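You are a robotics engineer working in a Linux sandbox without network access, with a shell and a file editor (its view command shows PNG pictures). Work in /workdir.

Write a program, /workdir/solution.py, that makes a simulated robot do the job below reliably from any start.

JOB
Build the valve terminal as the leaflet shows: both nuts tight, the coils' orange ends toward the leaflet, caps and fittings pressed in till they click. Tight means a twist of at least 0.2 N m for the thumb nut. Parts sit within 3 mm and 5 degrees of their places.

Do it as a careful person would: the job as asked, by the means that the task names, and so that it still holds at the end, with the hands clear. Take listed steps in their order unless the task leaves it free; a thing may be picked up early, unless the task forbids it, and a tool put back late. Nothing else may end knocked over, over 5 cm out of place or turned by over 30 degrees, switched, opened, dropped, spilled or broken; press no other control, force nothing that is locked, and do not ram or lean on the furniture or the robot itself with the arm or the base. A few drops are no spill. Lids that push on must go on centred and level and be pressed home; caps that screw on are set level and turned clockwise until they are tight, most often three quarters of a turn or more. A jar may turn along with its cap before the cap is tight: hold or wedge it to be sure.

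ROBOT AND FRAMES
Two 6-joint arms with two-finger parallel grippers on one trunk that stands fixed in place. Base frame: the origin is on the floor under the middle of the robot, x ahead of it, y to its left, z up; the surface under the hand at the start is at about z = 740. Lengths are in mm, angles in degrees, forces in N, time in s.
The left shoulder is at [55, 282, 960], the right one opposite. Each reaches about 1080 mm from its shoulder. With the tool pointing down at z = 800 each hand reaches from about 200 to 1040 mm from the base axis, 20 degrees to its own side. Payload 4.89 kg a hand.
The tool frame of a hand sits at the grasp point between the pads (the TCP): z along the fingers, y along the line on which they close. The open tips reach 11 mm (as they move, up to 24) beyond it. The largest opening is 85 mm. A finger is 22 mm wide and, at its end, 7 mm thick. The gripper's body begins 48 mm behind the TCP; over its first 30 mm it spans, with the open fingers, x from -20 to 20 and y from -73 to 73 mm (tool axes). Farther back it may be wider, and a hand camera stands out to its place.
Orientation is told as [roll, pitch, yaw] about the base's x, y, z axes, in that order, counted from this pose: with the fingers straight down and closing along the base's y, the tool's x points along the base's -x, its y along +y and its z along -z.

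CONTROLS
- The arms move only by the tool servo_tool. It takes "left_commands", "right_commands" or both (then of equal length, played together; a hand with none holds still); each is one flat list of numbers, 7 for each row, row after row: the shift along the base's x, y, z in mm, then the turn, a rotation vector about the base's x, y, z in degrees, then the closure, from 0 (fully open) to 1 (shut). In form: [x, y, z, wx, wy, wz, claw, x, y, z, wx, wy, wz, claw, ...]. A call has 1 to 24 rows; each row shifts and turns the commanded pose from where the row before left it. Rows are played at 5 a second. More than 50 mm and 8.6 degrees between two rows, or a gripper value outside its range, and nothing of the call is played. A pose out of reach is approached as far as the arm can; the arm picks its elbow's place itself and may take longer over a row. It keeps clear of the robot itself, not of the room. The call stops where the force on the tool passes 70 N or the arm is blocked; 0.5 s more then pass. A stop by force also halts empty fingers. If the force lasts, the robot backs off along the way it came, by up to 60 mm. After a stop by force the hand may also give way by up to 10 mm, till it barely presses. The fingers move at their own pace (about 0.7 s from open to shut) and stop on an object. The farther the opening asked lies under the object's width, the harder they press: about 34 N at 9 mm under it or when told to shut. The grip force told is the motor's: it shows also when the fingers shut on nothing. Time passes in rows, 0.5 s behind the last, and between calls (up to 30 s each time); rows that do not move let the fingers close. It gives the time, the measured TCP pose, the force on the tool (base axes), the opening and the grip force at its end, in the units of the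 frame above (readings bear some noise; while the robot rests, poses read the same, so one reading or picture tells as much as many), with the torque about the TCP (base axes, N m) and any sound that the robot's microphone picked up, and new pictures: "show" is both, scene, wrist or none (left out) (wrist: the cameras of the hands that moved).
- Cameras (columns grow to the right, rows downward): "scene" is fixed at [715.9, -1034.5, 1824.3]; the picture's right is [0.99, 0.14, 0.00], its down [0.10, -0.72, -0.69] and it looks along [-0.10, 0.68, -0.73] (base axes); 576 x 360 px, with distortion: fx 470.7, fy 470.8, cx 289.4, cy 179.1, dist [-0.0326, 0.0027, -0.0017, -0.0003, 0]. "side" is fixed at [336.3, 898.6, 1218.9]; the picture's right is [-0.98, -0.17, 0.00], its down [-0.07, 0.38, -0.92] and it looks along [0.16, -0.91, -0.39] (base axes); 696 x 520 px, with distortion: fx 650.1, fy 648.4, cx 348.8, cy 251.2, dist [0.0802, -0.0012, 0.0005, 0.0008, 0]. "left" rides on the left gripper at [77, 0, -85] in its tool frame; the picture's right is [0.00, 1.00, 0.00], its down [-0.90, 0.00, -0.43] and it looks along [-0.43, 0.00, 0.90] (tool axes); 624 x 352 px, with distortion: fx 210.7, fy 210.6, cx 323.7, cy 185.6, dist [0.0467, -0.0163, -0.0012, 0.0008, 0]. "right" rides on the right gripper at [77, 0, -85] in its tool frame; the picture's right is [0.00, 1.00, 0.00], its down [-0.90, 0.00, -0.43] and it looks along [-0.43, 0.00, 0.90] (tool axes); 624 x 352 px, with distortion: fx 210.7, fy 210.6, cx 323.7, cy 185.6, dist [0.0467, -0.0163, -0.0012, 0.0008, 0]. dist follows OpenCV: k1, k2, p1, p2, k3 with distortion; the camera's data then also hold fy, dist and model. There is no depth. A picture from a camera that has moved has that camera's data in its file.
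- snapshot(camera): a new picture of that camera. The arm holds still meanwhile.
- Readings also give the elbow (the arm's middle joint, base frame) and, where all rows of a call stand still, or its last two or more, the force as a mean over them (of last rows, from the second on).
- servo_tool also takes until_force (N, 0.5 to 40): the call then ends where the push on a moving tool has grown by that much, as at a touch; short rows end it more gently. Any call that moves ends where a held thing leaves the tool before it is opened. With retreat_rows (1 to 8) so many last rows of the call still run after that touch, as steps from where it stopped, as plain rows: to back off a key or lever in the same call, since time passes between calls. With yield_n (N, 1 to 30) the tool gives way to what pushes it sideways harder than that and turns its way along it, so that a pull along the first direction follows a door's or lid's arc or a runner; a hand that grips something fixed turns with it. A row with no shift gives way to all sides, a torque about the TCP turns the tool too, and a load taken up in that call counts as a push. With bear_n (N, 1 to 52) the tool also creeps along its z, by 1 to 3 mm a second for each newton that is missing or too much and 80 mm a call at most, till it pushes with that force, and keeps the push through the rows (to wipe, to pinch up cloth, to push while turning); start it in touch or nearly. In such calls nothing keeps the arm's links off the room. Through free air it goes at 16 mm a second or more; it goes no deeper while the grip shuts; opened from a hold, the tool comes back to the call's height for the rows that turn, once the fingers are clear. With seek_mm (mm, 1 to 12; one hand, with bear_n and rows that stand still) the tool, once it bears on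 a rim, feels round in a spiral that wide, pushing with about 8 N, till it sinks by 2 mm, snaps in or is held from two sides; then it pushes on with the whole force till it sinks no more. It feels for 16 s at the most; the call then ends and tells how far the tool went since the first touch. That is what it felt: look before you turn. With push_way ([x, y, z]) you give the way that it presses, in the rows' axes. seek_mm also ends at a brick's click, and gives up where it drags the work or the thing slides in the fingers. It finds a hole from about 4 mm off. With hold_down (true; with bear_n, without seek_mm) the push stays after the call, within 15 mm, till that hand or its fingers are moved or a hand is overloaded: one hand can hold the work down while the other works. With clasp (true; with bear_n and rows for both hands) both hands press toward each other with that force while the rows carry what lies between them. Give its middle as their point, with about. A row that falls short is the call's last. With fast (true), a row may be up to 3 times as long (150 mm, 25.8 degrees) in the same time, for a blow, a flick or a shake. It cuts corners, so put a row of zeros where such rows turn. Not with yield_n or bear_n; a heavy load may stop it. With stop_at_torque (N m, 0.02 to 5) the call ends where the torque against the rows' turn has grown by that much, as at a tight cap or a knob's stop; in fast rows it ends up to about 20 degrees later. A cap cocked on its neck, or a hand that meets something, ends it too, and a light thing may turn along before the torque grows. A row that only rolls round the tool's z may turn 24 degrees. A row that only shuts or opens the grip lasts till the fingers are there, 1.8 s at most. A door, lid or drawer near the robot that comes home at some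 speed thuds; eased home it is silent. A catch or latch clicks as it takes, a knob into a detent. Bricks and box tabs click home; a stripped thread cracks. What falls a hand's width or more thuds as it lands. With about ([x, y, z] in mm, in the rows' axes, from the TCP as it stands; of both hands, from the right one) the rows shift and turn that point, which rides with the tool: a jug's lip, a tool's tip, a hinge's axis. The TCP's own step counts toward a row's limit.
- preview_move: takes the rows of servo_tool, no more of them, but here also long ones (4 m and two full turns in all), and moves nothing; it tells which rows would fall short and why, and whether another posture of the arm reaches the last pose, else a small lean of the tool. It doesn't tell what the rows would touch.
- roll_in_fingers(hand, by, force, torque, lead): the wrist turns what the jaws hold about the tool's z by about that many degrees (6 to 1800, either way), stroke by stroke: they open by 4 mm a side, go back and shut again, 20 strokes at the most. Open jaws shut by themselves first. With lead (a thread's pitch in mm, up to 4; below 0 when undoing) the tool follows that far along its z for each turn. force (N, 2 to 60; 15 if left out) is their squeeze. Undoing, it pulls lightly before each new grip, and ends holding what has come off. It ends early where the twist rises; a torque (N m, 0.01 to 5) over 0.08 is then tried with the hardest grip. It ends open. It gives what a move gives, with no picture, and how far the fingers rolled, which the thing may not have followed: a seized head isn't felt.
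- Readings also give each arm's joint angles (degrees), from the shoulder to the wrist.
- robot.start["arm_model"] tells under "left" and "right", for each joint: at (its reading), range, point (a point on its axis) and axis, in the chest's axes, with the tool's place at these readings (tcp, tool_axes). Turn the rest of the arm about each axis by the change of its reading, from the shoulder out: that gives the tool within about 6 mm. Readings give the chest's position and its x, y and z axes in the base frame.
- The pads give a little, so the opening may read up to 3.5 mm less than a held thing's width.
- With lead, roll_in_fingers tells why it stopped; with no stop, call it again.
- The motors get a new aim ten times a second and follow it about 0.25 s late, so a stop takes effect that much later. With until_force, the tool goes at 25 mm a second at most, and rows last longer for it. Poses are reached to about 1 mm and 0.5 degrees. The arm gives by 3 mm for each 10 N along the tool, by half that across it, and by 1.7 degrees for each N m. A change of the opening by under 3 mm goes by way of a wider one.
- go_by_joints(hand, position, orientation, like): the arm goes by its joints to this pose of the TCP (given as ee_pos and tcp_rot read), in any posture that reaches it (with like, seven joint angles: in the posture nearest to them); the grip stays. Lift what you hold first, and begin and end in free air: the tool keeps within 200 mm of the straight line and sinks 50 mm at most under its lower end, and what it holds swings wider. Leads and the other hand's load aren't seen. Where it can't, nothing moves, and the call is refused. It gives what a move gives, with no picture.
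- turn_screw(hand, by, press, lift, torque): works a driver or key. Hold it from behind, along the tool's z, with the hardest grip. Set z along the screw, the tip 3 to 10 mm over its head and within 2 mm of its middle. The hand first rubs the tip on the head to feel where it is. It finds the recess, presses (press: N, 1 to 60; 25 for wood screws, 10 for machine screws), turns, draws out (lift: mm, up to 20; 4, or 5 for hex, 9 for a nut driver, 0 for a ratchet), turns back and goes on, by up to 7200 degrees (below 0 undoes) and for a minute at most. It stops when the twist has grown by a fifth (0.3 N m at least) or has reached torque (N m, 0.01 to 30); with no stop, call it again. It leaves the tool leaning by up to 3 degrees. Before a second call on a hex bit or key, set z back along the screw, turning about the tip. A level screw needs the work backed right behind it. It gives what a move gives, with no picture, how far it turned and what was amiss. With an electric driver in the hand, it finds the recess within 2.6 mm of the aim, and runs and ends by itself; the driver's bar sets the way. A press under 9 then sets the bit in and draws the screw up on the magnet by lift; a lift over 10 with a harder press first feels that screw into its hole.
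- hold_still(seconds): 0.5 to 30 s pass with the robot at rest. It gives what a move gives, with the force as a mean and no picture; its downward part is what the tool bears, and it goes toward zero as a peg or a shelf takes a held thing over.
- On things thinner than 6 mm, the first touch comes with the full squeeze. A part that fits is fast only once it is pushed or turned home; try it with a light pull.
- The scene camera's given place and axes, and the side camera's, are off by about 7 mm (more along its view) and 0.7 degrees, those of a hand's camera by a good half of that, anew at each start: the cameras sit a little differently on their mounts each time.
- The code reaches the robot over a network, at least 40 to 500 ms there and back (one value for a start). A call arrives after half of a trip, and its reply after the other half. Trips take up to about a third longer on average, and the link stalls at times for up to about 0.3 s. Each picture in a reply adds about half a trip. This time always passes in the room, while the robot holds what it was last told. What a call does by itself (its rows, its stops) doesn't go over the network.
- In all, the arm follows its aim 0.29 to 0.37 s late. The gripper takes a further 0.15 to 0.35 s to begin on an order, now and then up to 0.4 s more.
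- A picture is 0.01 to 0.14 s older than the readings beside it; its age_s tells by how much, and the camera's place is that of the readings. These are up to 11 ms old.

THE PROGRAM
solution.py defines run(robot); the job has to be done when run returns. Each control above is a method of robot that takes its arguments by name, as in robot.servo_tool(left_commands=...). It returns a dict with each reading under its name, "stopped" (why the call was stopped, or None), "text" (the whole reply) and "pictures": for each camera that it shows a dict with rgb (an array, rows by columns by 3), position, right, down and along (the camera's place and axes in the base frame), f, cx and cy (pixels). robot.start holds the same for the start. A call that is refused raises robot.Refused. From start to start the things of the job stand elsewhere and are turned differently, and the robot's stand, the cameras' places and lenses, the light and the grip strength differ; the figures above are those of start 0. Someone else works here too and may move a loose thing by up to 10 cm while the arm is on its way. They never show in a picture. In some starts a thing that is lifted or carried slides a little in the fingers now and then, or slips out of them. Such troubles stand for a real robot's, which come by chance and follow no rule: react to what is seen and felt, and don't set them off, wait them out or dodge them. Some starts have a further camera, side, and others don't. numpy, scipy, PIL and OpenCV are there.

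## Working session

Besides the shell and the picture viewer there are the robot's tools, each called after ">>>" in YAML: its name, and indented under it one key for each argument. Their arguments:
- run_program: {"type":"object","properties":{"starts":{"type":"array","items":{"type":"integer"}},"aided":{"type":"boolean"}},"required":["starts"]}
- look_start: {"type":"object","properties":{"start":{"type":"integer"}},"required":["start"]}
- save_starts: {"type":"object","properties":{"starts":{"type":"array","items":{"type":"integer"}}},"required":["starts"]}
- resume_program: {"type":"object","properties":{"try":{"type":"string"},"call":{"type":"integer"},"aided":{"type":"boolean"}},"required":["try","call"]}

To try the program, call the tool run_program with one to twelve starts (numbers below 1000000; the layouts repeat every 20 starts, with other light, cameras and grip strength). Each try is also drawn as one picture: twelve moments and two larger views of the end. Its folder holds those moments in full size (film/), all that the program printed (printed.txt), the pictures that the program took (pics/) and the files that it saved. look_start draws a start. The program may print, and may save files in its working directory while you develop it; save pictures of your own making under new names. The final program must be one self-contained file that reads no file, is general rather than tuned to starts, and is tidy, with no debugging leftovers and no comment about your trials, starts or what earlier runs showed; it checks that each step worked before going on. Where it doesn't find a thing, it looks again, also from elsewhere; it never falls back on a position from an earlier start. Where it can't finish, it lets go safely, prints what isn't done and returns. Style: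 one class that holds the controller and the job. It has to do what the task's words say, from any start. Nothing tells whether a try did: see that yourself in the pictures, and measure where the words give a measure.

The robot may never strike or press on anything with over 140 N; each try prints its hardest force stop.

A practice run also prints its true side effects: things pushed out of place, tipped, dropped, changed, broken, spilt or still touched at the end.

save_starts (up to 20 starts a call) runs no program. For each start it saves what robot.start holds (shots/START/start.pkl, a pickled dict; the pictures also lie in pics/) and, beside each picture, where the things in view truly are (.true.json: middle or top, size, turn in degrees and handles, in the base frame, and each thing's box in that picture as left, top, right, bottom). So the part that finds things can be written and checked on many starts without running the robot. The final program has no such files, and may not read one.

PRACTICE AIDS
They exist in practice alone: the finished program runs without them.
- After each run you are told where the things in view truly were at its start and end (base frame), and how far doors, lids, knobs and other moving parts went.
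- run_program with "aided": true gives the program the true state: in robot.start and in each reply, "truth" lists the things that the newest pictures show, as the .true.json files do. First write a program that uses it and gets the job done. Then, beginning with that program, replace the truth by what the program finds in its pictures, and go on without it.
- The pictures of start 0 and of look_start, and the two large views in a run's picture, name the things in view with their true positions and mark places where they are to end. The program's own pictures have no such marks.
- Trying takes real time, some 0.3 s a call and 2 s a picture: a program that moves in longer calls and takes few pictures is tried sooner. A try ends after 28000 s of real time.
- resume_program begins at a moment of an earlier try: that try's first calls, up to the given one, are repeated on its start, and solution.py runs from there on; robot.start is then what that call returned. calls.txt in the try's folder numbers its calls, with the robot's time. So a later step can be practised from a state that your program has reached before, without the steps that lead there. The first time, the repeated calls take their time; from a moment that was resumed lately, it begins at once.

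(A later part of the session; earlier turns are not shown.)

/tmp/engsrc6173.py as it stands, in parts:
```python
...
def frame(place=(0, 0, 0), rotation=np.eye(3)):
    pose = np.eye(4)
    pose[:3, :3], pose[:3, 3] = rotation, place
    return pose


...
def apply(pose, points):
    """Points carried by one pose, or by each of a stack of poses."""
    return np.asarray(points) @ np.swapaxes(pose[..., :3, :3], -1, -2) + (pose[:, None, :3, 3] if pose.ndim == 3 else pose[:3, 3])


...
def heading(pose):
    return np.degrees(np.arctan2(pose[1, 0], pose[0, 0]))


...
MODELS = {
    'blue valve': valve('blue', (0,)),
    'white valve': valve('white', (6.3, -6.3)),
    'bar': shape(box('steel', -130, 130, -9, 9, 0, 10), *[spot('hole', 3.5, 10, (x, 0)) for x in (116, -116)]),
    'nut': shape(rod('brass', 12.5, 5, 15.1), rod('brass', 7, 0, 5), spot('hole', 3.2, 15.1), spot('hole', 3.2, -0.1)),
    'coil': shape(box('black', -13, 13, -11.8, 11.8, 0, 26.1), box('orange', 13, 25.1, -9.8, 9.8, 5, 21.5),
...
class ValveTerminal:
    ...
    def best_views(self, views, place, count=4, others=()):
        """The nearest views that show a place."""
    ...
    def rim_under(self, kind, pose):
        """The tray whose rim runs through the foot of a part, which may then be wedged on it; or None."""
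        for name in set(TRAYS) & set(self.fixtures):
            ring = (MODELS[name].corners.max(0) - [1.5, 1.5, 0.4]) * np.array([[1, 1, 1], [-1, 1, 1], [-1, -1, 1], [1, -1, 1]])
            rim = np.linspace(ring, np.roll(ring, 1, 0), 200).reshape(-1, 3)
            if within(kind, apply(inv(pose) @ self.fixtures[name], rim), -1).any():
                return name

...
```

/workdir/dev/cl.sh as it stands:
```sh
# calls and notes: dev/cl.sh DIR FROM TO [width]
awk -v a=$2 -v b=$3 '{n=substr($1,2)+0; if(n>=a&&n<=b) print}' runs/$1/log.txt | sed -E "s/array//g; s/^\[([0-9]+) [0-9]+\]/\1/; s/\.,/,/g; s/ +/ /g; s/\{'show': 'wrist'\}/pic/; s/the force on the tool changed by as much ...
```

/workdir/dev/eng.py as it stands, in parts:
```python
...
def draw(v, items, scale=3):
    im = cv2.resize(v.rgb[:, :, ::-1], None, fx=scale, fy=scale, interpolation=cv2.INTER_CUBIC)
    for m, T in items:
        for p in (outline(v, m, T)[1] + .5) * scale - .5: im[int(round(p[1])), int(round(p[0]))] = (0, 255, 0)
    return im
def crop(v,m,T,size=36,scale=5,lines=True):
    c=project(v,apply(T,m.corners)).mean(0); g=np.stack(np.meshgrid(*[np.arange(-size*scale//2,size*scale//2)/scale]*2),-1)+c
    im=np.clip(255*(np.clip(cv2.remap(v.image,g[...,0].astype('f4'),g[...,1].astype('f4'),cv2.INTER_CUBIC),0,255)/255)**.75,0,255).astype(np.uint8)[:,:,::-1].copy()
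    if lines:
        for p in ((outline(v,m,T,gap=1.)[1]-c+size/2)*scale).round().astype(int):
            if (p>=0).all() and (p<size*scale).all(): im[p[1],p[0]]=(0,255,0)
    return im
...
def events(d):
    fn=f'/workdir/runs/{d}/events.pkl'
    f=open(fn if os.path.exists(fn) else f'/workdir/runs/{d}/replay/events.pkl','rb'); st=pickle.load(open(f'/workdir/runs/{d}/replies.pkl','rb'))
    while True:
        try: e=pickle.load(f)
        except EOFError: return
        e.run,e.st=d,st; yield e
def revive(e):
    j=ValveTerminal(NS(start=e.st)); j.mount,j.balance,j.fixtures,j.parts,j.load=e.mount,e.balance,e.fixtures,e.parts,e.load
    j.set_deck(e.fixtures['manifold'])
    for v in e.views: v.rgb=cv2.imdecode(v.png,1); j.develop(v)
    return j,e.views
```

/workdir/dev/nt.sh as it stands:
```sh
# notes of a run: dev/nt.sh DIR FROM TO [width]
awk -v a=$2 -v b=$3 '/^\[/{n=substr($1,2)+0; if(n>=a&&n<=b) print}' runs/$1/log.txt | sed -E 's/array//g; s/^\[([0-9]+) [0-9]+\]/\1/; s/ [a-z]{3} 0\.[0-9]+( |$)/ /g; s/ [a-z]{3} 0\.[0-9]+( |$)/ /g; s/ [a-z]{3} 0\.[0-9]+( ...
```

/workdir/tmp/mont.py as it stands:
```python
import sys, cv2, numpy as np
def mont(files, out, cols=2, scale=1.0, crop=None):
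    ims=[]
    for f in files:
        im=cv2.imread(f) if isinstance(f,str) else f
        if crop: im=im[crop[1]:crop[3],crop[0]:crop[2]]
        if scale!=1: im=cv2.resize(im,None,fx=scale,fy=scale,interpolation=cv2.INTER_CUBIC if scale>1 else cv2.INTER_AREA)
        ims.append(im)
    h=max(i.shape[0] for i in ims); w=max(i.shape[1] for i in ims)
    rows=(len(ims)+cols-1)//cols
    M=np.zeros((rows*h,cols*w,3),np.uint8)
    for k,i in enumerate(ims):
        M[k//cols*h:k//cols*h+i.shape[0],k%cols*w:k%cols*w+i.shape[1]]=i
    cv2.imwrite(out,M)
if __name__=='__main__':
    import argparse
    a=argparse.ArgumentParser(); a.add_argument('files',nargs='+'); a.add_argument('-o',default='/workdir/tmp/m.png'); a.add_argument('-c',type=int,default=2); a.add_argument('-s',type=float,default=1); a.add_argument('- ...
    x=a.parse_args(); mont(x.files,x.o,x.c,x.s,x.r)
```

View /workdir/tmp/b.png

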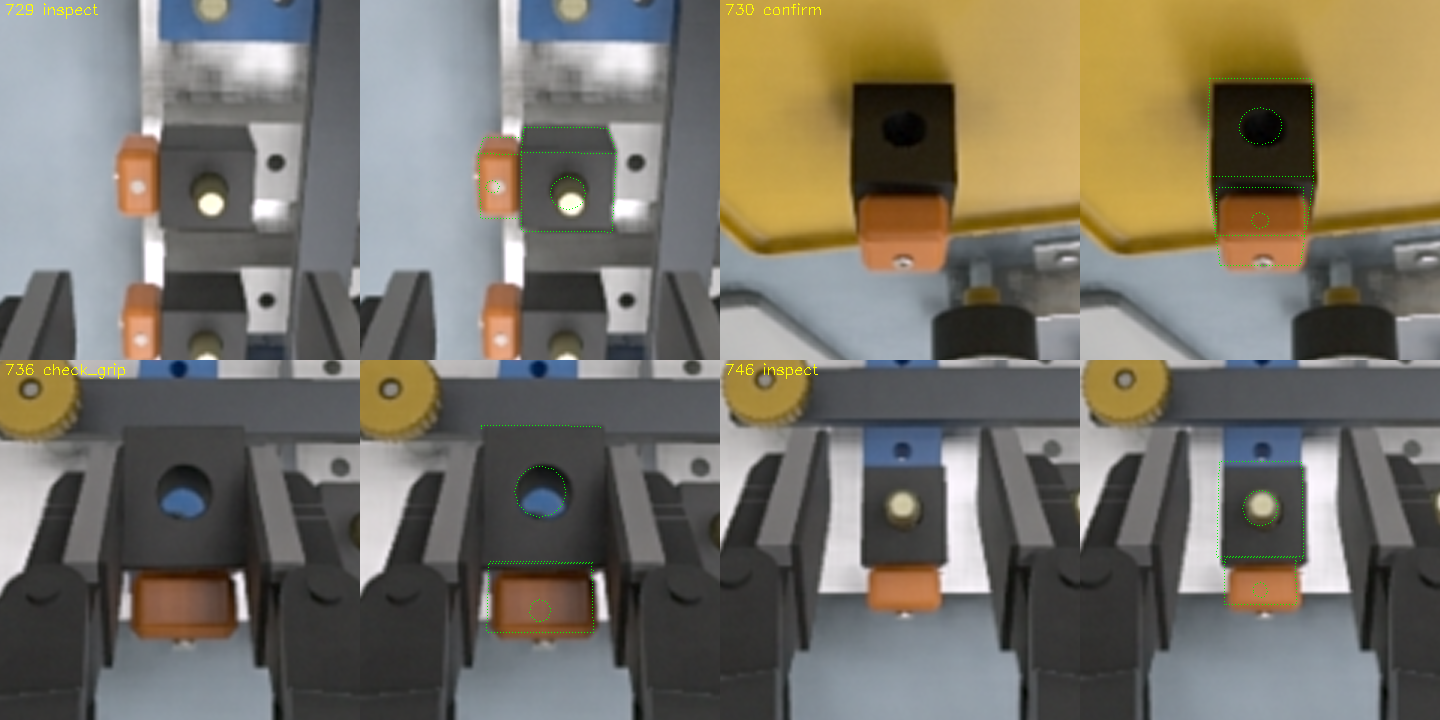

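View /workdir/tmp/a.png

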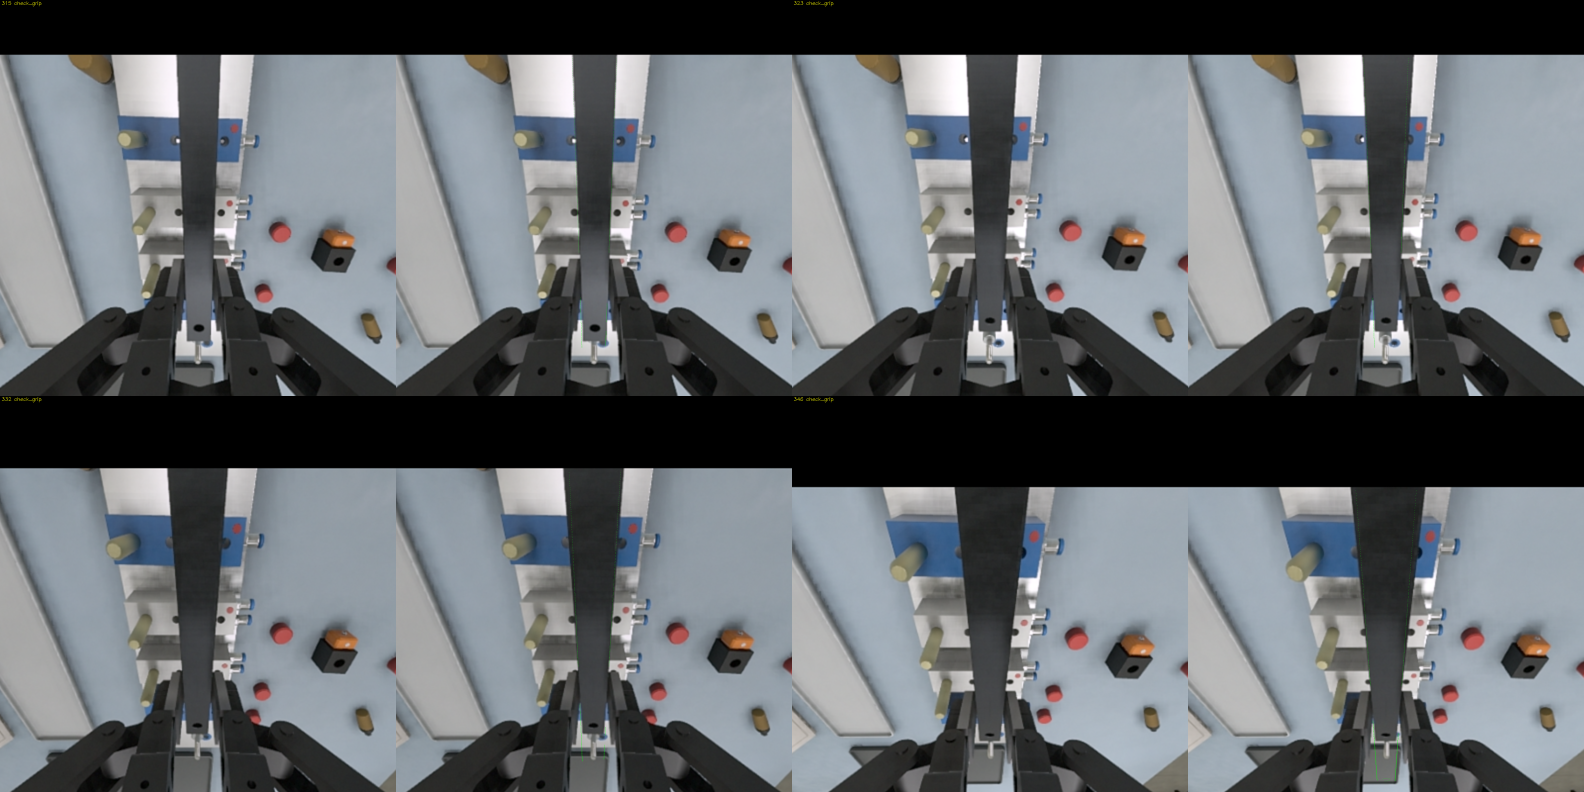

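```bash
cd /workdir; bash dev/cl.sh 021_start40 153 168 200; bash dev/cl.sh 021_start40 266 272 200; python3 - <<'E'
exec(open('dev/eng.py').read())
for e in events('021_start40'):
    if e.tag=='find_parts' and e.n>100:
        j,V=revive(e); P=np.array([290,-130,770.]); B=j.best_views(V,P,6)
        print(e.n,len(V))
        cv2.imwrite('tmp/a.png',np.vstack([np.hstack([crop(v,MODELS['cap'],frame(P),size=130,scale=3,lines=False) for v in B[i:i+3]]) for i in (0,3)])); break
E
```

```text
 #153 719s l servo 24 pic [795.7, 106.6, 891.1] [-0.2, -0.1, -59.8] F [0.1, 0.0, 0.1] w 0.1 
153 survey [548.02 -60.07 763.88] blu 0.72 whi 0.82 whi 0.28(796,103,802 t180) blu 0.64 bar 0.82 nut 0.84 nut 0.80 coi 0.86 coi 0.81 coi 0.80 coi 0.63 cap 0.89 cap 0.87 cap 0.83 cap 0.80 sil 0.78 sil 
 #154 754s l servo 16 [433.4, 556.2, 1002.7] [0.1, -0.2, -0.1] F [0.1, -0.9, -0.9] w 0.1 
 #155 759s r servo 23 pic [721.4, -211.2, 835.6] [0.0, 44.7, 116.1] F [-0.1, 0.3, 0.2] w 34.8 
155 confirm nut 0.79 0.7 [ 0. 0.3 -0. ]
 #156 763s r servo 12 {uf5} [721.1, -213.0, 787.6] [0.3, 45.3, 116.3] F [0.1, 0.0, 0.1] w 34.8 
 #157 765s r servo 2 [721.9, -212.1, 788.9] [-0.4, 45.1, 116.3] F [0.3, 0.0, 0.0] w 34.8 
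 #158 767s r servo 5 {uf5} [722.2, -212.3, 768.4] [0.0, 44.6, 116.6] F [-0.3, -0.5, 0.3] w 34.8 
 #159 768s r servo 2 [721.1, -212.0, 769.3] [0.6, 44.9, 117.0] F [-0.7, -0.2, -0.7] w 34.8 
 #160 770s r servo 2 [721.1, -212.1, 769.4] [-0.5, 45.2, 116.2] F [0.2, -0.5, 0.1] w 34.8 
 #161 771s r servo 2 [721.2, -212.1, 769.5] [0.5, 45.0, 116.9] F [-0.3, 0.1, -0.5] w 34.8 
 #162 773s r servo 1 [721.2, -212.0, 769.5] [0.5, 45.0, 116.9] F [-1.1, 0.0, 0.5] w 26.8 
162 gripped nut 26.8 25.2
162 ease [0. 0. 0.]
 #163 775s r servo 6 {uf20} [723.3, -211.1, 792.1] [0.5, 45.0, 116.9] F [0.2, -0.6, -0.7] w 26.8 
 #164 781s r servo 24 [361.6, -180.9, 810.6] [-22.2, -40.4, -28.3] F [-0.6, -0.2, -0.2] w 26.8 
 #165 784s r servo 5 pic [309.0, -177.7, 788.6] [0.4, -44.5, -60.5] F [3.8, -1.2, 10.9] w 26.8 
165 in hand nut 0.0 0.0 [-5.8 0. -7.4] 10.8
 #166 786s r servo 5 [314.4, -173.7, 791.3] [-0.8, -53.9, -58.7] F [0.7, 0.9, 0.9] w 27.2 ['stopped in row 5 (right hand): the force on the tool passed its limit at 84 N (the readings are from after t
 #167 788s r servo 4 [314.8, -173.5, 820.0] [-0.7, -53.9, -58.7] F [-0.5, 0.1, 0.0] w 26.4 
167 MISLAY trouble a move was stopped: stopped in row 5 (right hand): the force on the tool passed its limit at 84 N (the readings are from after the stop); the commanded pose is now the measured one
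 #168 790s r servo 4 [314.1, -173.0, 860.8] [-0.7, -53.9, -58.7] F [0.7, 0.8, 0.0] w 26.4 
 #266 1308s l servo 23 pic [802.1, 92.3, 888.9] [0.0, -0.1, -59.6] F [-0.5, 0.0, -0.5] w 0.1 
266 survey [548.02 -60.07 763.88] blu 0.71 whi 0.86 whi 0.37(795,114,801 t173) blu 0.63 bar 0.74 nut 0.81 nut 0.80 coi 0.80 coi 0.76 coi 0.68 coi 0.65 cap 0.93 cap 0.87 cap 0.85 cap 0.83 sil 0.79 sil 
 #267 1341s l servo 11 pic [636.4, 126.8, 833.8] [0.0, 30.0, -71.9] F [0.3, 0.4, 0.5] w 34.0 
267 confirm cap 0.84 0.65 [ 0.1 -0.1 -0. ]
267 confirm cap 0.8 0.66 [ 0.1 -0. -0. ]
 #268 1345s l servo 13 {uf5} [636.5, 127.8, 785.7] [0.0, 30.0, -71.4] F [-0.3, 0.2, 0.5] w 34.0 
 #269 1347s l servo 5 {uf5} [636.1, 129.3, 770.4] [0.0, 30.0, -71.5] F [0.9, 1.2, 1.7] w 34.0 
 #270 1349s l servo 2 [635.6, 128.6, 769.8] [-0.1, 30.1, -71.5] F [1.0, -0.3, 2.2] w 34.0 
 #271 1351s l servo 1 [635.6, 128.4, 768.9] [-0.1, 30.1, -72.0] F [-0.4, 0.0, -0.1] w 0.0 
271 gripped cap 0.0 19.2
 #272 1352s l servo 1 [635.7, 128.3, 769.0] [-0.1, 30.1, -72.0] F [0.9, -0.4, 0.7] w 34.1 
272 MISLAY trouble the cap could not be taken
122 46
```

View /workdir/tmp/a.png

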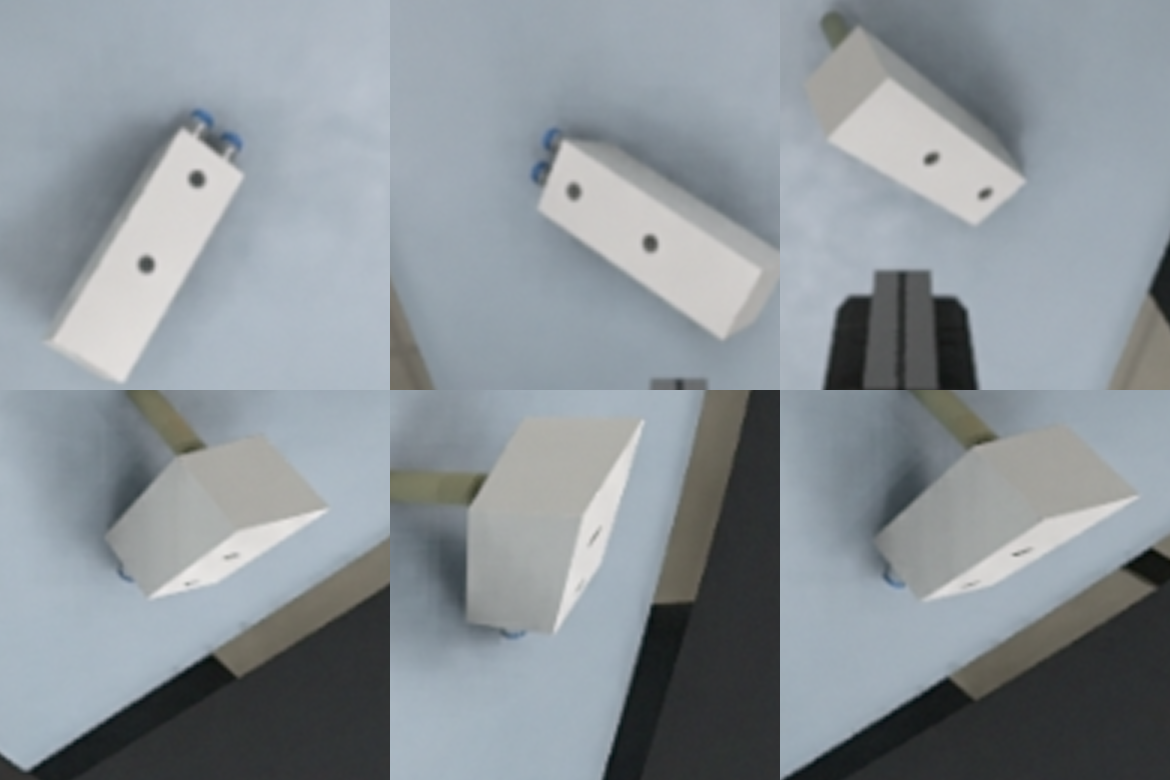

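```bash
cd /workdir; grep -h "PRINT Trouble\|MISLAY trouble" runs/01[239]_*/log.txt runs/021_*/log.txt | sed 's/^\[[0-9 ]*\] //; s/PRINT Trouble: //; s/MISLAY trouble //; s/\.$//' | cut -c1-70 | sort | uniq -c | sort -rn; grep -l "slipped" runs/01[239]_*/log.txt runs/021_*/log.txt | while read f; do echo $f $(grep -c "slipped" $f); done;  F='^[0-9]* \(confirm\|ease\|gripped\|inspect\|lowered\|twist\|in hand\)'; bash dev/nt.sh 021_start11 0 3000 190 | grep -v "$F" | sed 's/survey \[[^]]*\]/survey/' | cut -c1-130 | awk '$1>150' | head -70
```

```text
     43 a pose is out of reach
     27 the nut slipped out of the fingers
     12 the nut does not get tight
     12 no coil is to be seen
      8 the nut is not on its seat
      7 the nut is not where it was
      7 the coil slipped out of the fingers
      4 the cap is not where it was
      4 no nut is to be seen
      3 the coil is not where it was
      3 the coil could not be taken
      3 the blue valve slipped out of the fingers
      3 the bar slipped out of the fingers
      3 no cap is to be seen
      2 the nut does not go onto its seat
      2 the nut could not be reached: the fingers met something
      2 the cap could not be taken
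      2 the bar could not be reached: the fingers met something
      1 the white valve slipped out of the fingers
      1 the white valve is not where it was put
      1 the white valve is not where it was
      1 the silencer is not where it was put
      1 the silencer is not on its seat
      1 the green fitting is not on its seat
      1 the coil does not go onto its seat
      1 the cap is not under the fingers
      1 the cap is not on its seat
      1 the cap does not go onto its seat
      1 the bar does not go onto its seat
      1 the bar could not be taken
      1 not found: gauge
      1 a move was stopped: stopped in row 6 (right hand): the held thing left
      1 a move was stopped: stopped in row 5 (right hand): the force on the to
      1 a move was stopped: stopped in row 5 (right hand): the arm was blocked
      1 a move was stopped: stopped in row 2 (right hand): the held thing left
runs/012_start4/log.txt 2
runs/013_start11/log.txt 2
runs/013_start17/log.txt 2
runs/013_start18/log.txt 2
runs/013_start19/log.txt 14
runs/013_start7/log.txt 1
runs/013_start8/log.txt 2
runs/019_start11/log.txt 3
runs/019_start15/log.txt 1
runs/019_start23/log.txt 1
runs/019_start28/log.txt 3
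runs/021_start11/log.txt 4
runs/021_start41/log.txt 1
runs/021_start46/log.txt 1
runs/021_start49/log.txt 2
runs/021_start52/log.txt 1
187 plan nut ('right', 5.2, ([864, -32, 774.]), ([ 0, 0, 81.]), ([-0, -0, 15.]), 38)
197 PRINT Trouble: the nut slipped out of the fingers.
299 survey nut 0.63(805,-36,744 t11) cap 0.29(706,49,743 t0) 
299 plan nut ('right', 5.1, ([810, -42, 776.]), ([15, 6, 72.]), ([ 4, -14, 15.]), 38)
306 hold long tray left [754. 55. 778. -17. -10. -45.]
310 pull 4.0 0.0
312 pull 5.1 0.5
314 pull 6.5 1.0
316 pull 6.3 1.5
318 pull 9.1 2.7999999999999545
319 pull -3.2 4.7000000000000455
321 pull 1.9 4.7000000000000455
323 pull 3.7 5.2999999999999545
325 pull 6.6 5.7000000000000455
327 pull 7.1 6.399999999999977
330 PRINT Trouble: the nut slipped out of the fingers.
366 survey cap 0.61 cap 0.44(705,48,739 t0) 
366 plan nut ('right', 4.1, ([810, -34, 774.]), ([ 0, 0, 84.]), ([-0, -0, 15.]), 38)
376 PRINT Trouble: the nut slipped out of the fingers.
379 survey nut MISSING cap 0.44(705,48,739 t0) 
379 PRINT Trouble: a move was stopped: stopped in row 6 (right hand): the held thing left the tool; the commanded pose is now the 
414 survey nut 0.61(827,-37,745 t15) cap 0.60 
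414 plan nut ('right', 5.4, ([830, -38, 777.]), ([ 0, 0, -22.]), ([ 4, -14, 15.]), 35)
420 hold long tray left [807. 74. 775. -34. -7. -90.]
424 pull -7.4 6.099999999999909
425 pull -6.3 7.599999999999909
426 pull -6.4 10.299999999999955
430 PRINT Trouble: the nut slipped out of the fingers.
507 survey nut MISSING cap 0.66 
507 PRINT Trouble: no nut is to be seen.
582 survey nut MISSING cap 0.70 
582 PRINT Trouble: no nut is to be seen.
637 survey nut 0.45(838,-117,766 t74) cap 0.57 
637 plan nut ('right', 10.7, ([ 825, -109, 785.]), ([-20, -25, -10.]), ([ 45, -0, -90.]), 38)
638 PRINT Trouble: the nut is not where it was.
715 survey nut MISSING cap 0.71 
715 PRINT Trouble: no nut is to be seen.
715 PRINT Giving up: no nut is to be seen.
717 PRINT Not done: nut, coil, coil, coil, coil, cap, cap, cap, cap, silencer, silencer, gauge, green fitting.
```

```bash
cd /workdir; bash dev/cl.sh 021_start11 187 198 150; bash dev/cl.sh 021_start11 300 330 150 | grep -v "^[0-9]* pull"; bash dev/cl.sh 021_start11 367 378 150; bash dev/cl.sh 021_start11 415 430 150| grep -v "^[0-9]* pull"
```

```text
 #187 622s l servo 7 pic [635.2, 105.2, 893.7] [-0.1, 0.1, -15.1] F [-0.3, 0.3, 0.6] w 37.5 
187 inspect nut [ 0.66 0. -0.27]
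187 plan nut ('right', 5.2, ([864, -32, 774.]), ([ 0, 0, 81.]), ([-0, -0, 15.]), 38)
 #188 628s l servo 13 [430.5, 560.5, 998.7] [0.3, -0.4, 0.2] F [0.1, 0.1, -0.4] w 37.5 
 #189 633s r servo 19 pic [863.2, -32.6, 839.3] [-0.2, -0.1, 81.0] F [0.4, 0.1, -0.7] w 37.8 
189 confirm nut 0.8 0.71 [-0.6 0.5 -0. ]
 #190 636s r servo 13 {uf5} [863.8, -30.9, 787.6] [0.3, -0.1, 80.5] F [0.0, -0.9, -0.5] w 37.8 
 #191 638s r servo 2 [863.0, -30.4, 788.1] [-0.1, 0.4, 80.5] F [-0.2, 0.4, -0.1] w 37.8 
 #192 639s r servo 2 [862.7, -31.5, 789.0] [-0.2, -0.1, 80.5] F [-0.7, 0.2, 0.6] w 37.8 
 #193 640s r servo 4 {uf5} [863.9, -30.6, 773.7] [0.3, -0.1, 80.5] F [0.6, -0.1, 0.6] w 37.8 
 #194 642s r servo 2 [863.5, -31.8, 773.6] [-0.2, -0.1, 80.5] F [0.0, -0.2, -0.2] w 37.8 
 #195 643s r servo 1 [863.5, -31.7, 773.8] [-0.2, -0.1, 80.5] F [0.2, -0.4, 0.5] w 26.3 
195 gripped nut 26.3 25.2
195 ease [0. 0. 0.]
 #196 645s r servo 6 {uf20} [863.5, -31.7, 796.1] [0.1, 0.0, 80.5] F [-0.2, -0.3, -2.2] w 26.3 
 #197 648s r servo 19 pic [717.2, -78.1, 873.8] [-0.1, -0.3, 47.6] F [1.3, 0.0, 0.1] w 0.0 ['heard: thud', 'stopped in row 11 (right hand): the held t
197 PRINT Trouble: the nut slipped out of the fingers.
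 #198 650s r servo 4 [717.2, -76.9, 913.6] [-0.1, -0.4, 48.0] F [-0.1, -0.3, 0.3] w 0.0 
 #300 1189s l servo 15 [429.2, 559.9, 999.5] [0.3, -0.1, 0.0] F [-0.7, -0.3, 0.3] w 0.0 
 #301 1194s r servo 17 pic [809.4, -40.7, 837.3] [10.9, -12.3, 70.7] F [0.3, -0.1, 0.7] w 38.1 
301 confirm nut 0.63 0.49 [ 0.3 -0.1 -0. ]
 #302 1196s r servo 10 {uf5} [810.5, -41.5, 798.6] [11.0, -11.7, 72.2] F [0.2, 0.5, -0.4] w 38.1 
 #303 1199s r servo 6 {uf5} [811.2, -42.7, 776.2] [11.0, -11.7, 72.2] F [-0.1, -0.6, 0.3] w 38.1 
 #304 1200s r servo 2 [810.0, -41.8, 775.8] [10.4, -12.2, 72.3] F [-0.1, 1.3, 0.1] w 38.1 
 #305 1201s r servo 2 [810.1, -41.9, 775.8] [11.0, -12.2, 72.2] F [0.7, -0.2, -0.6] w 38.1 
 #306 1202s r servo 1 [810.2, -41.9, 776.0] [10.9, -11.7, 72.2] F [1.1, -0.7, -0.6] w 27.1 
306 gripped nut 27.1 25.2
306 hold long tray left [754. 55. 778. -17. -10. -45.]
 #307 1208s l servo 15 [754.5, 54.2, 819.8] [-5.6, -19.1, -44.1] F [0.7, 0.0, 0.2] w 0.0 
 #308 1211s l servo 15 {uf4} [754.9, 57.0, 782.7] [-5.4, -19.6, -44.1] F [1.2, -0.6, 0.6] w 0.0 ["stopped in row 12 (left hand): touch
 #309 1212s l servo 4 {'bear_n': 25.0, 'push_way': [0, 0, -1], 'hold_down': True} [755.1, 57.2, 782.3] [-5.4, -20.0, -44.2] F [-2.9, 1.2, 23.6] w 0.0 
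 #310 1214s r servo 4 [810.4, -41.9, 776.0] [10.8, -11.7, 72.2] F [2.6, 1.4, -4.0] w 27.0 
 #311 1216s r servo 4 [810.4, -42.0, 776.1] [10.8, -11.7, 72.2] F [3.7, 0.6, -5.5] w 27.0 
 #312 1231s r hold_ 0 {'seconds': 15} [810.7, -42.0, 776.5] [10.8, -11.7, 72.2] F [4.1, -0.6, -5.1] w 27.0 
 #313 1233s r servo 4 [810.5, -42.3, 776.9] [10.9, -11.6, 72.2] F [3.3, 0.0, -6.1] w 27.0 
 #314 1249s r hold_ 0 {'seconds': 15} [810.4, -42.2, 777.0] [10.9, -11.6, 72.2] F [3.2, -0.8, -6.5] w 27.0 
 #315 1250s r servo 4 [810.2, -42.4, 777.4] [10.8, -11.6, 72.2] F [3.4, 0.5, -6.8] w 27.0 
 #316 1266s r hold_ 0 {'seconds': 15} [810.2, -42.5, 777.5] [10.8, -11.6, 72.2] F [4.1, 0.0, -6.3] w 27.0 
 #317 1268s r servo 4 [810.1, -42.5, 778.4] [10.8, -11.5, 72.3] F [3.0, -2.4, -9.2] w 27.0 
 #318 1283s r hold_ 0 {'seconds': 15} [809.9, -42.2, 778.8] [10.8, -11.5, 72.3] F [1.7, -1.5, -9.1] w 27.0 
 #319 1285s r servo 4 [810.9, -41.7, 780.7] [10.9, -11.8, 72.3] F [1.0, 0.8, 3.2] w 26.3 ['stopped in row 4 (left hand): the force on the tool passed 
 #320 1286s l servo 4 {'bear_n': 25.0, 'push_way': [0, 0, -1], 'hold_down': True} [755.7, 56.9, 777.4] [-5.6, -20.3, -44.1] F [-5.5, 1.3, 26.0] w 0.6 
 #321 1288s r servo 4 [811.0, -42.1, 780.7] [10.7, -11.9, 72.3] F [3.5, 2.0, -1.9] w 26.3 
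 #322 1290s r servo 4 [810.6, -42.4, 780.7] [10.5, -11.8, 72.4] F [7.8, 1.8, -5.9] w 26.3 
 #323 1305s r hold_ 0 {'seconds': 15} [810.1, -42.8, 781.3] [10.7, -11.6, 72.2] F [3.5, 1.0, -3.7] w 26.9 
 #324 1307s r servo 4 [810.1, -42.8, 781.3] [10.6, -11.6, 72.2] F [3.6, 0.4, -7.7] w 26.9 
 #325 1323s r hold_ 0 {'seconds': 15} [810.1, -42.9, 781.7] [10.6, -11.6, 72.3] F [2.7, -0.2, -6.6] w 26.9 
 #326 1324s r servo 4 [810.1, -42.7, 782.2] [10.7, -11.4, 72.3] F [3.3, -1.1, -7.8] w 26.9 
 #327 1340s r hold_ 0 {'seconds': 15} [810.2, -42.7, 782.4] [10.7, -11.5, 72.4] F [3.6, -1.7, -7.1] w 26.9 
 #328 1342s r servo 4 [809.6, -42.7, 787.3] [10.9, -11.5, 72.2] F [-0.9, -0.5, 1.9] w 0.1 ['stopped in row 4 (right hand): the held thing left the too
 #329 1344s l servo 6 [755.5, 56.4, 823.1] [-5.5, -20.2, -44.1] F [-0.2, -0.7, 0.7] w 0.1 
 #330 1348s l servo 15 [431.2, 560.1, 1000.4] [0.0, 0.1, -0.3] F [-0.2, -0.5, -0.4] w 0.1 
330 PRINT Trouble: the nut slipped out of the fingers.
 #367 1537s l servo 15 [431.6, 558.9, 998.6] [-0.1, 0.1, 0.0] F [0.1, 0.7, -0.1] w 0.1 
 #368 1542s r servo 17 pic [808.7, -34.6, 837.4] [0.3, 0.1, 83.3] F [-0.2, 0.2, -0.5] w 38.1 
368 confirm nut 0.62 0.55 [ 0.2 0.8 -0. ]
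 #369 1545s r servo 13 {uf5} [812.2, -33.7, 787.5] [-0.2, 0.2, 83.3] F [0.0, 0.8, -0.2] w 38.1 
 #370 1546s r servo 2 [809.0, -33.9, 788.7] [-0.3, -0.3, 83.3] F [-1.0, 0.0, -0.4] w 38.1 
 #371 1548s r servo 2 [810.4, -33.2, 788.9] [0.3, 0.1, 83.3] F [0.6, -0.7, -0.6] w 38.1 
 #372 1549s r servo 4 {uf5} [810.1, -33.3, 773.4] [-0.2, -0.3, 83.3] F [0.1, 0.5, -0.7] w 38.1 
 #373 1551s r servo 1 [810.3, -33.2, 773.5] [-0.3, -0.3, 83.2] F [0.0, 0.5, 0.0] w 27.2 
373 gripped nut 27.2 25.2
373 ease [0. 0. 0.]
 #374 1553s r servo 6 {uf20} [810.0, -33.6, 796.1] [-0.3, -0.3, 83.3] F [0.5, -0.2, -1.5] w 26.5 
 #375 1555s r servo 15 pic [698.0, -94.2, 899.2] [-1.5, -2.5, 36.4] F [-0.6, 0.0, 1.7] w 13.9 ['stopped in row 10 (right hand): the force on the tool 
 #376 1557s r servo 4 [698.4, -94.3, 928.8] [-1.6, -2.5, 36.5] F [-0.3, -0.8, -1.2] w 9.9 
376 PRINT Trouble: the nut slipped out of the fingers.
 #377 1559s r servo 4 [697.7, -94.2, 968.0] [-1.6, -2.5, 36.5] F [-0.4, 0.0, -1.8] w 9.9 
 #378 1561s r servo 7 pic [790.1, -45.9, 912.3] [-0.3, -1.1, 8.1] F [-0.7, 0.2, 1.8] w 0.2 ['stopped in row 6 (right hand): the held thing left the to
 #415 1745s r servo 13 pic [828.4, -39.3, 839.6] [0.3, 0.4, -22.0] F [-0.2, 0.6, -0.2] w 34.6 
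415 confirm nut 0.58 0.49 [ 0.2 -0.1 0. ]
 #416 1748s r servo 12 {uf5} [830.1, -36.2, 795.3] [-0.3, 0.4, -21.5] F [0.3, 0.5, 0.0] w 34.6 
 #417 1750s r servo 2 [829.7, -37.9, 793.0] [-0.2, 0.4, -21.0] F [0.4, -0.8, -0.2] w 34.6 
 #418 1751s r servo 2 [829.6, -38.0, 793.0] [0.3, 0.4, -21.5] F [0.0, 0.1, -0.3] w 34.6 
 #419 1753s r servo 5 {uf5} [830.4, -38.5, 777.0] [-0.1, 0.4, -21.1] F [-0.3, 0.0, -0.5] w 34.6 
 #420 1754s r servo 1 [830.5, -38.7, 777.2] [0.0, 0.4, -21.2] F [0.5, -0.4, -0.2] w 26.5 
420 gripped nut 26.5 25.2
420 hold long tray left [807. 74. 775. -34. -7. -90.]
 #421 1760s l servo 17 [806.3, 74.0, 816.2] [7.8, -34.0, -92.1] F [0.5, -0.6, 0.3] w 0.1 
 #422 1762s l servo 15 {uf4} [805.8, 74.7, 785.2] [7.9, -34.1, -92.1] F [0.3, -0.1, 0.6] w 0.1 ["stopped in row 10 (left hand): touch
 #423 1764s l servo 4 {'bear_n': 25.0, 'push_way': [0, 0, -1], 'hold_down': True} [805.9, 74.5, 782.4] [8.6, -34.6, -92.6] F [-5.2, 0.6, 21.3] w 0.1 
 #424 1766s r servo 4 [831.3, -38.2, 783.3] [0.2, 0.0, -21.3] F [3.8, 1.4, 7.4] w 26.5 
 #425 1767s r servo 4 [831.2, -38.1, 784.8] [0.2, 0.1, -21.2] F [0.9, 1.9, 6.3] w 26.5 
 #426 1769s r servo 4 [831.3, -37.7, 787.5] [0.2, 0.1, -21.2] F [1.8, 2.2, 6.4] w 26.5 
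 #427 1771s l servo 6 [804.7, 75.7, 826.6] [7.9, -34.6, -92.1] F [1.0, -0.7, -0.1] w 0.1 
 #428 1775s l servo 17 [432.1, 559.6, 999.7] [-0.2, 0.0, -0.5] F [-0.1, 0.3, -0.3] w 0.1 
428 ease [0. 0. 0.]
 #429 1777s r servo 6 {uf20} [831.2, -38.6, 805.4] [-0.1, 0.3, -21.2] F [-0.4, -0.2, -2.8] w 26.5 
 #430 1780s r servo 15 pic [672.2, -105.0, 876.4] [1.8, -10.8, 5.9] F [0.6, 1.1, -1.5] w 0.0 ['stopped in row 11 (right hand): the held thing left the
430 PRINT Trouble: the nut slipped out of the fingers.
```

```bash
cd /workdir; python3 - <<'E'
exec(open('dev/eng.py').read())
rows=[]
for e in events('021_start11'):
    if e.tag=='find_parts' and (e.n<60 or e.n>500 and len(rows)<3):
        j,V=revive(e); P=np.array([864,-32,752.]) if e.n<60 else np.array([829,-114,765.]); B=j.best_views(V,P,4)
        print(e.n,len(V), j.fixtures.get('long tray',np.eye(4))[:3,3], heading(j.fixtures.get('long tray',np.eye(4))))
        rows.append(np.hstack([crop(v,MODELS['cap'],frame(P),size=100,scale=3,lines=False) for v in B]))
    if e.tag=='confirm' and 187<=e.n<=189 and e.args[-1].kind=='nut':
        j,V=revive(e); T=e.args[-1].pose; print(T.round(2)); R=inv(T)@j.fixtures['long tray']; print('rim',j.rim_under('nut',T), apply(inv(j.fixtures['long tray']),T[:3,3]))
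        rows.append(np.hstack([crop(V[0],MODELS['nut'],T,size=100,scale=3,lines=l) for l in (0,1)]+[crop(V[0],MODELS['nut'],T,size=300,scale=1,lines=0),draw(V[0],[(MODELS['long tray'],j.fixtures['long tray'])],1)[:300,160:460]]))
cv2.imwrite('tmp/a.png',np.vstack(rows))
E
```

```text
24 20 [821.74  -2.65 739.57] 92.83555967802529
[[  0.99  -0.1    0.   863.8 ]
 [  0.1    0.99  -0.   -31.67]
 [ -0.     0.     1.   743.67]
 [  0.     0.     0.     1.  ]]
rim None [-31.06 -40.57   4.1 ]
507 66 [788.69 -89.77 739.57] 86.07693955478874
```

View /workdir/tmp/a.png

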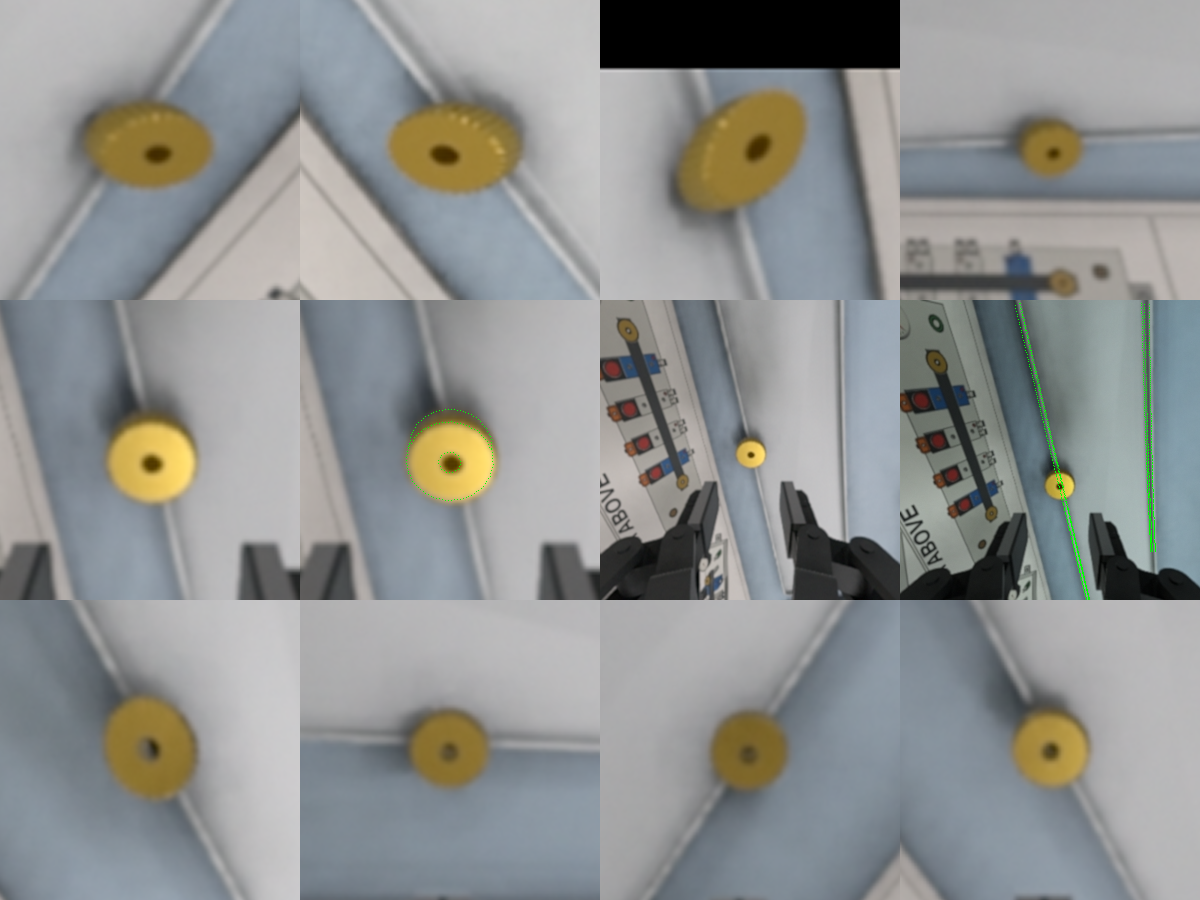

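```bash
cd /workdir; n=$(grep -m1 "hold long" runs/019_start11/log.txt | sed 's/^\[\([0-9]*\).*/\1/'); bash dev/nt.sh 019_start11 150 420 120 | grep "plan nut\|Trouble\|hold"; bash dev/cl.sh 019_start11 $((n-4)) $((n+36)) 125 | grep -v "^[0-9]* pull"
```

```text
158 PRINT Trouble: the nut slipped out of the fingers.
189 plan nut ('right', 4.9, ([860, -30, 779.]), ([ 0, -14, -7.]), ([ 4, -14, 15.]), 38)
197 PRINT Trouble: the nut slipped out of the fingers.
228 plan nut ('right', 4.5, ([853, -37, 777.]), ([ 2, 0, 83.]), ([-0, -0, 15.]), 38)
269 PRINT Trouble: the nut slipped out of the fingers.
297 plan nut None
 #135 632s l servo 18 [430.9, 560.8, 996.7] [-0.1, 0.1, -0.2] F [-0.1, -1.3, 0.0] w 39.6 
 #136 636s r servo 19 pic [860.8, -36.3, 841.2] [0.0, -15.2, 70.3] F [-0.2, 0.5, -0.4] w 37.9 
136 confirm nut 0.78 0.64 [ 0.2 -0.1 -0. ]
 #137 640s r servo 13 {uf5} [861.2, -36.5, 790.1] [-0.1, -14.7, 70.8] F [-0.5, 0.3, 0.5] w 37.9 
 #138 642s r servo 4 {uf5} [861.0, -37.2, 777.3] [-0.1, -15.2, 70.8] F [0.5, 0.7, -0.6] w 37.9 
 #139 643s r servo 1 [861.1, -37.1, 777.4] [0.3, -15.2, 70.6] F [0.7, -0.7, -0.2] w 26.9 
139 gripped nut 26.9 25.2
139 hold long tray left [828. 57. 775. -33. -12. -45.]
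 #140 649s l servo 17 [825.5, 58.2, 816.9] [-17.1, -31.1, -40.2] F [-0.4, -0.6, -0.3] w 0.0 
 #141 652s l servo 15 {uf4} [830.3, 54.8, 770.2] [-17.0, -31.1, -40.2] F [0.3, 0.8, 1.3] w 0.0 ["stopped in row 14 (left hand
 #142 654s l servo 4 {'bear_n': 35, 'push_way': [0, 0, -1], 'hold_down': True} [830.1, 54.8, 769.5] [-17.2, -31.9, -40.2] F [
 #143 656s r servo 4 [861.1, -36.8, 777.3] [0.1, -15.2, 70.7] F [3.7, 0.3, -3.6] w 26.9 
 #144 657s r servo 4 [861.1, -36.8, 777.4] [0.1, -15.2, 70.7] F [5.0, 0.5, -5.7] w 26.9 
 #145 673s r hold_ 0 {'seconds': 15} [861.1, -37.1, 777.7] [0.1, -15.2, 70.7] F [5.3, 1.3, -6.0] w 26.9 
 #146 674s r servo 4 [861.1, -37.1, 777.7] [0.1, -15.2, 70.7] F [5.1, 1.5, -6.7] w 26.9 
 #147 690s r hold_ 0 {'seconds': 15} [861.1, -37.0, 778.4] [0.0, -15.2, 70.7] F [4.6, 0.2, -5.4] w 26.9 
 #148 692s r servo 4 [861.1, -37.0, 778.5] [0.1, -15.1, 70.8] F [5.8, 1.3, -8.8] w 26.9 
 #149 708s r hold_ 0 {'seconds': 15} [860.8, -37.1, 778.9] [0.0, -15.1, 70.8] F [5.1, 0.9, -7.0] w 26.9 
 #150 709s r servo 4 [860.6, -37.2, 779.3] [0.0, -15.1, 70.8] F [4.8, 1.1, -10.9] w 26.9 
 #151 725s r hold_ 0 {'seconds': 15} [860.4, -37.2, 780.2] [0.0, -15.1, 70.9] F [3.4, 0.2, -10.4] w 26.9 
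 #152 726s r servo 4 [861.4, -37.7, 781.4] [0.2, -15.2, 70.7] F [0.2, -0.9, -1.1] w 26.7 ['stops so far: 1, the hardest at 70
 #153 727s r servo 4 [861.6, -37.6, 781.4] [0.2, -15.1, 70.7] F [-0.2, -1.3, 0.7] w 26.7 ['stops so far: 1, the hardest at 70
 #154 729s r servo 4 [861.2, -38.0, 782.8] [0.3, -15.1, 70.7] F [-0.1, -0.7, -3.9] w 26.7 ['stops so far: 1, the hardest at 7
 #155 730s r servo 4 [861.2, -37.8, 784.4] [0.4, -15.1, 70.7] F [-0.2, -0.5, -4.0] w 26.7 ['stops so far: 1, the hardest at 7
 #156 733s r servo 4 [860.9, -37.5, 788.7] [0.2, -15.2, 70.8] F [0.5, -0.3, -0.4] w 0.1 ['stops so far: 1, the hardest at 70 
 #157 735s l servo 6 [831.5, 55.7, 830.0] [-17.1, -32.1, -40.4] F [0.1, 0.0, -0.2] w 0.0 ['stops so far: 1, the hardest at 70
 #158 739s l servo 17 [429.6, 562.0, 1001.1] [-0.2, 0.1, -0.1] F [0.8, 0.3, 0.4] w 0.0 ['stops so far: 1, the hardest at 70 N
158 PRINT Trouble: the nut slipped out of the fingers.
 #159 741s r servo 4 [861.0, -38.0, 828.3] [0.2, -15.2, 70.7] F [-0.9, -0.7, -0.1] w 0.1 ['stops so far: 1, the hardest at 70
 #160 745s r servo 17 pic [854.2, -38.9, 889.5] [0.2, -0.2, -0.1] F [-0.5, 0.3, 0.1] w 0.1 ['stops so far: 1, the hardest at 
 #161 749s r servo 14 pic [847.6, -33.9, 888.0] [0.1, 0.0, 60.0] F [-0.7, -0.7, 0.1] w 0.1 ['stops so far: 1, the hardest at 
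 #162 754s r servo 22 pic [858.4, -42.3, 888.6] [-0.3, 0.3, -59.7] F [-0.2, 0.3, -0.4] w 0.1 ['stops so far: 1, the hardest a
 #163 758s r servo 13 pic [703.9, -10.3, 876.7] [-0.1, 21.9, -0.2] F [-0.1, 0.3, -0.3] w 0.1 ['stops so far: 1, the hardest a
 #164 762s r servo 13 pic [682.8, -20.3, 882.9] [-14.9, 2.5, -80.4] F [0.2, 1.0, -0.9] w 0.1 ['stops so far: 1, the hardest a
 #165 765s r servo 10 pic [641.2, -19.0, 888.2] [0.1, 0.2, -124.8] F [-0.4, 0.3, 0.2] w 0.1 ['stops so far: 1, the hardest at
 #166 771s r servo 24 [612.1, -2.4, 883.2] [-11.8, -10.8, 48.1] F [-1.1, -0.5, -0.2] w 0.1 ['stops so far: 1, the hardest at 
 #167 773s r servo 8 pic [604.4, 2.1, 882.0] [-19.8, -0.2, 89.9] F [0.4, 0.1, -0.7] w 0.1 ['stops so far: 1, the hardest at 7
 #168 778s r servo 16 pic [785.8, -128.6, 914.1] [0.1, 0.1, -0.1] F [-0.5, 0.8, 0.0] w 0.1 ['stops so far: 1, the hardest at 
 #169 780s r servo 9 pic [929.6, -297.5, 931.4] [-0.2, -12.1, 0.1] F [-1.6, 0.1, 0.7] w 0.1 ['stops so far: 1, the hardest at
 #170 782s r servo 5 pic [930.0, -424.2, 931.9] [0.0, -12.1, 0.1] F [-0.2, 0.7, 0.7] w 0.1 ['stops so far: 1, the hardest at 
 #171 785s r servo 7 pic [734.7, -398.9, 913.2] [-0.2, 0.0, 0.2] F [-1.0, -1.0, 0.3] w 0.1 ['stops so far: 1, the hardest at 
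 #172 788s r servo 7 pic [549.0, -380.1, 914.7] [0.2, 0.2, -0.4] F [-0.1, -0.4, 0.0] w 0.1 ['stops so far: 1, the hardest at 
 #173 790s r servo 8 pic [550.4, -132.0, 913.2] [0.0, -0.2, 0.1] F [0.7, -0.1, 0.3] w 0.1 ['stops so far: 1, the hardest at 7
 #174 794s r servo 12 [432.3, -562.7, 999.7] [0.2, 0.1, 0.1] F [0.4, 0.7, -0.2] w 0.1 ['stops so far: 1, the hardest at 70 N'
 #175 798s l servo 17 pic [703.8, -13.3, 873.6] [0.4, 21.5, 0.4] F [-0.4, -0.3, 0.2] w 0.0 ['stops so far: 1, the hardest at 
```

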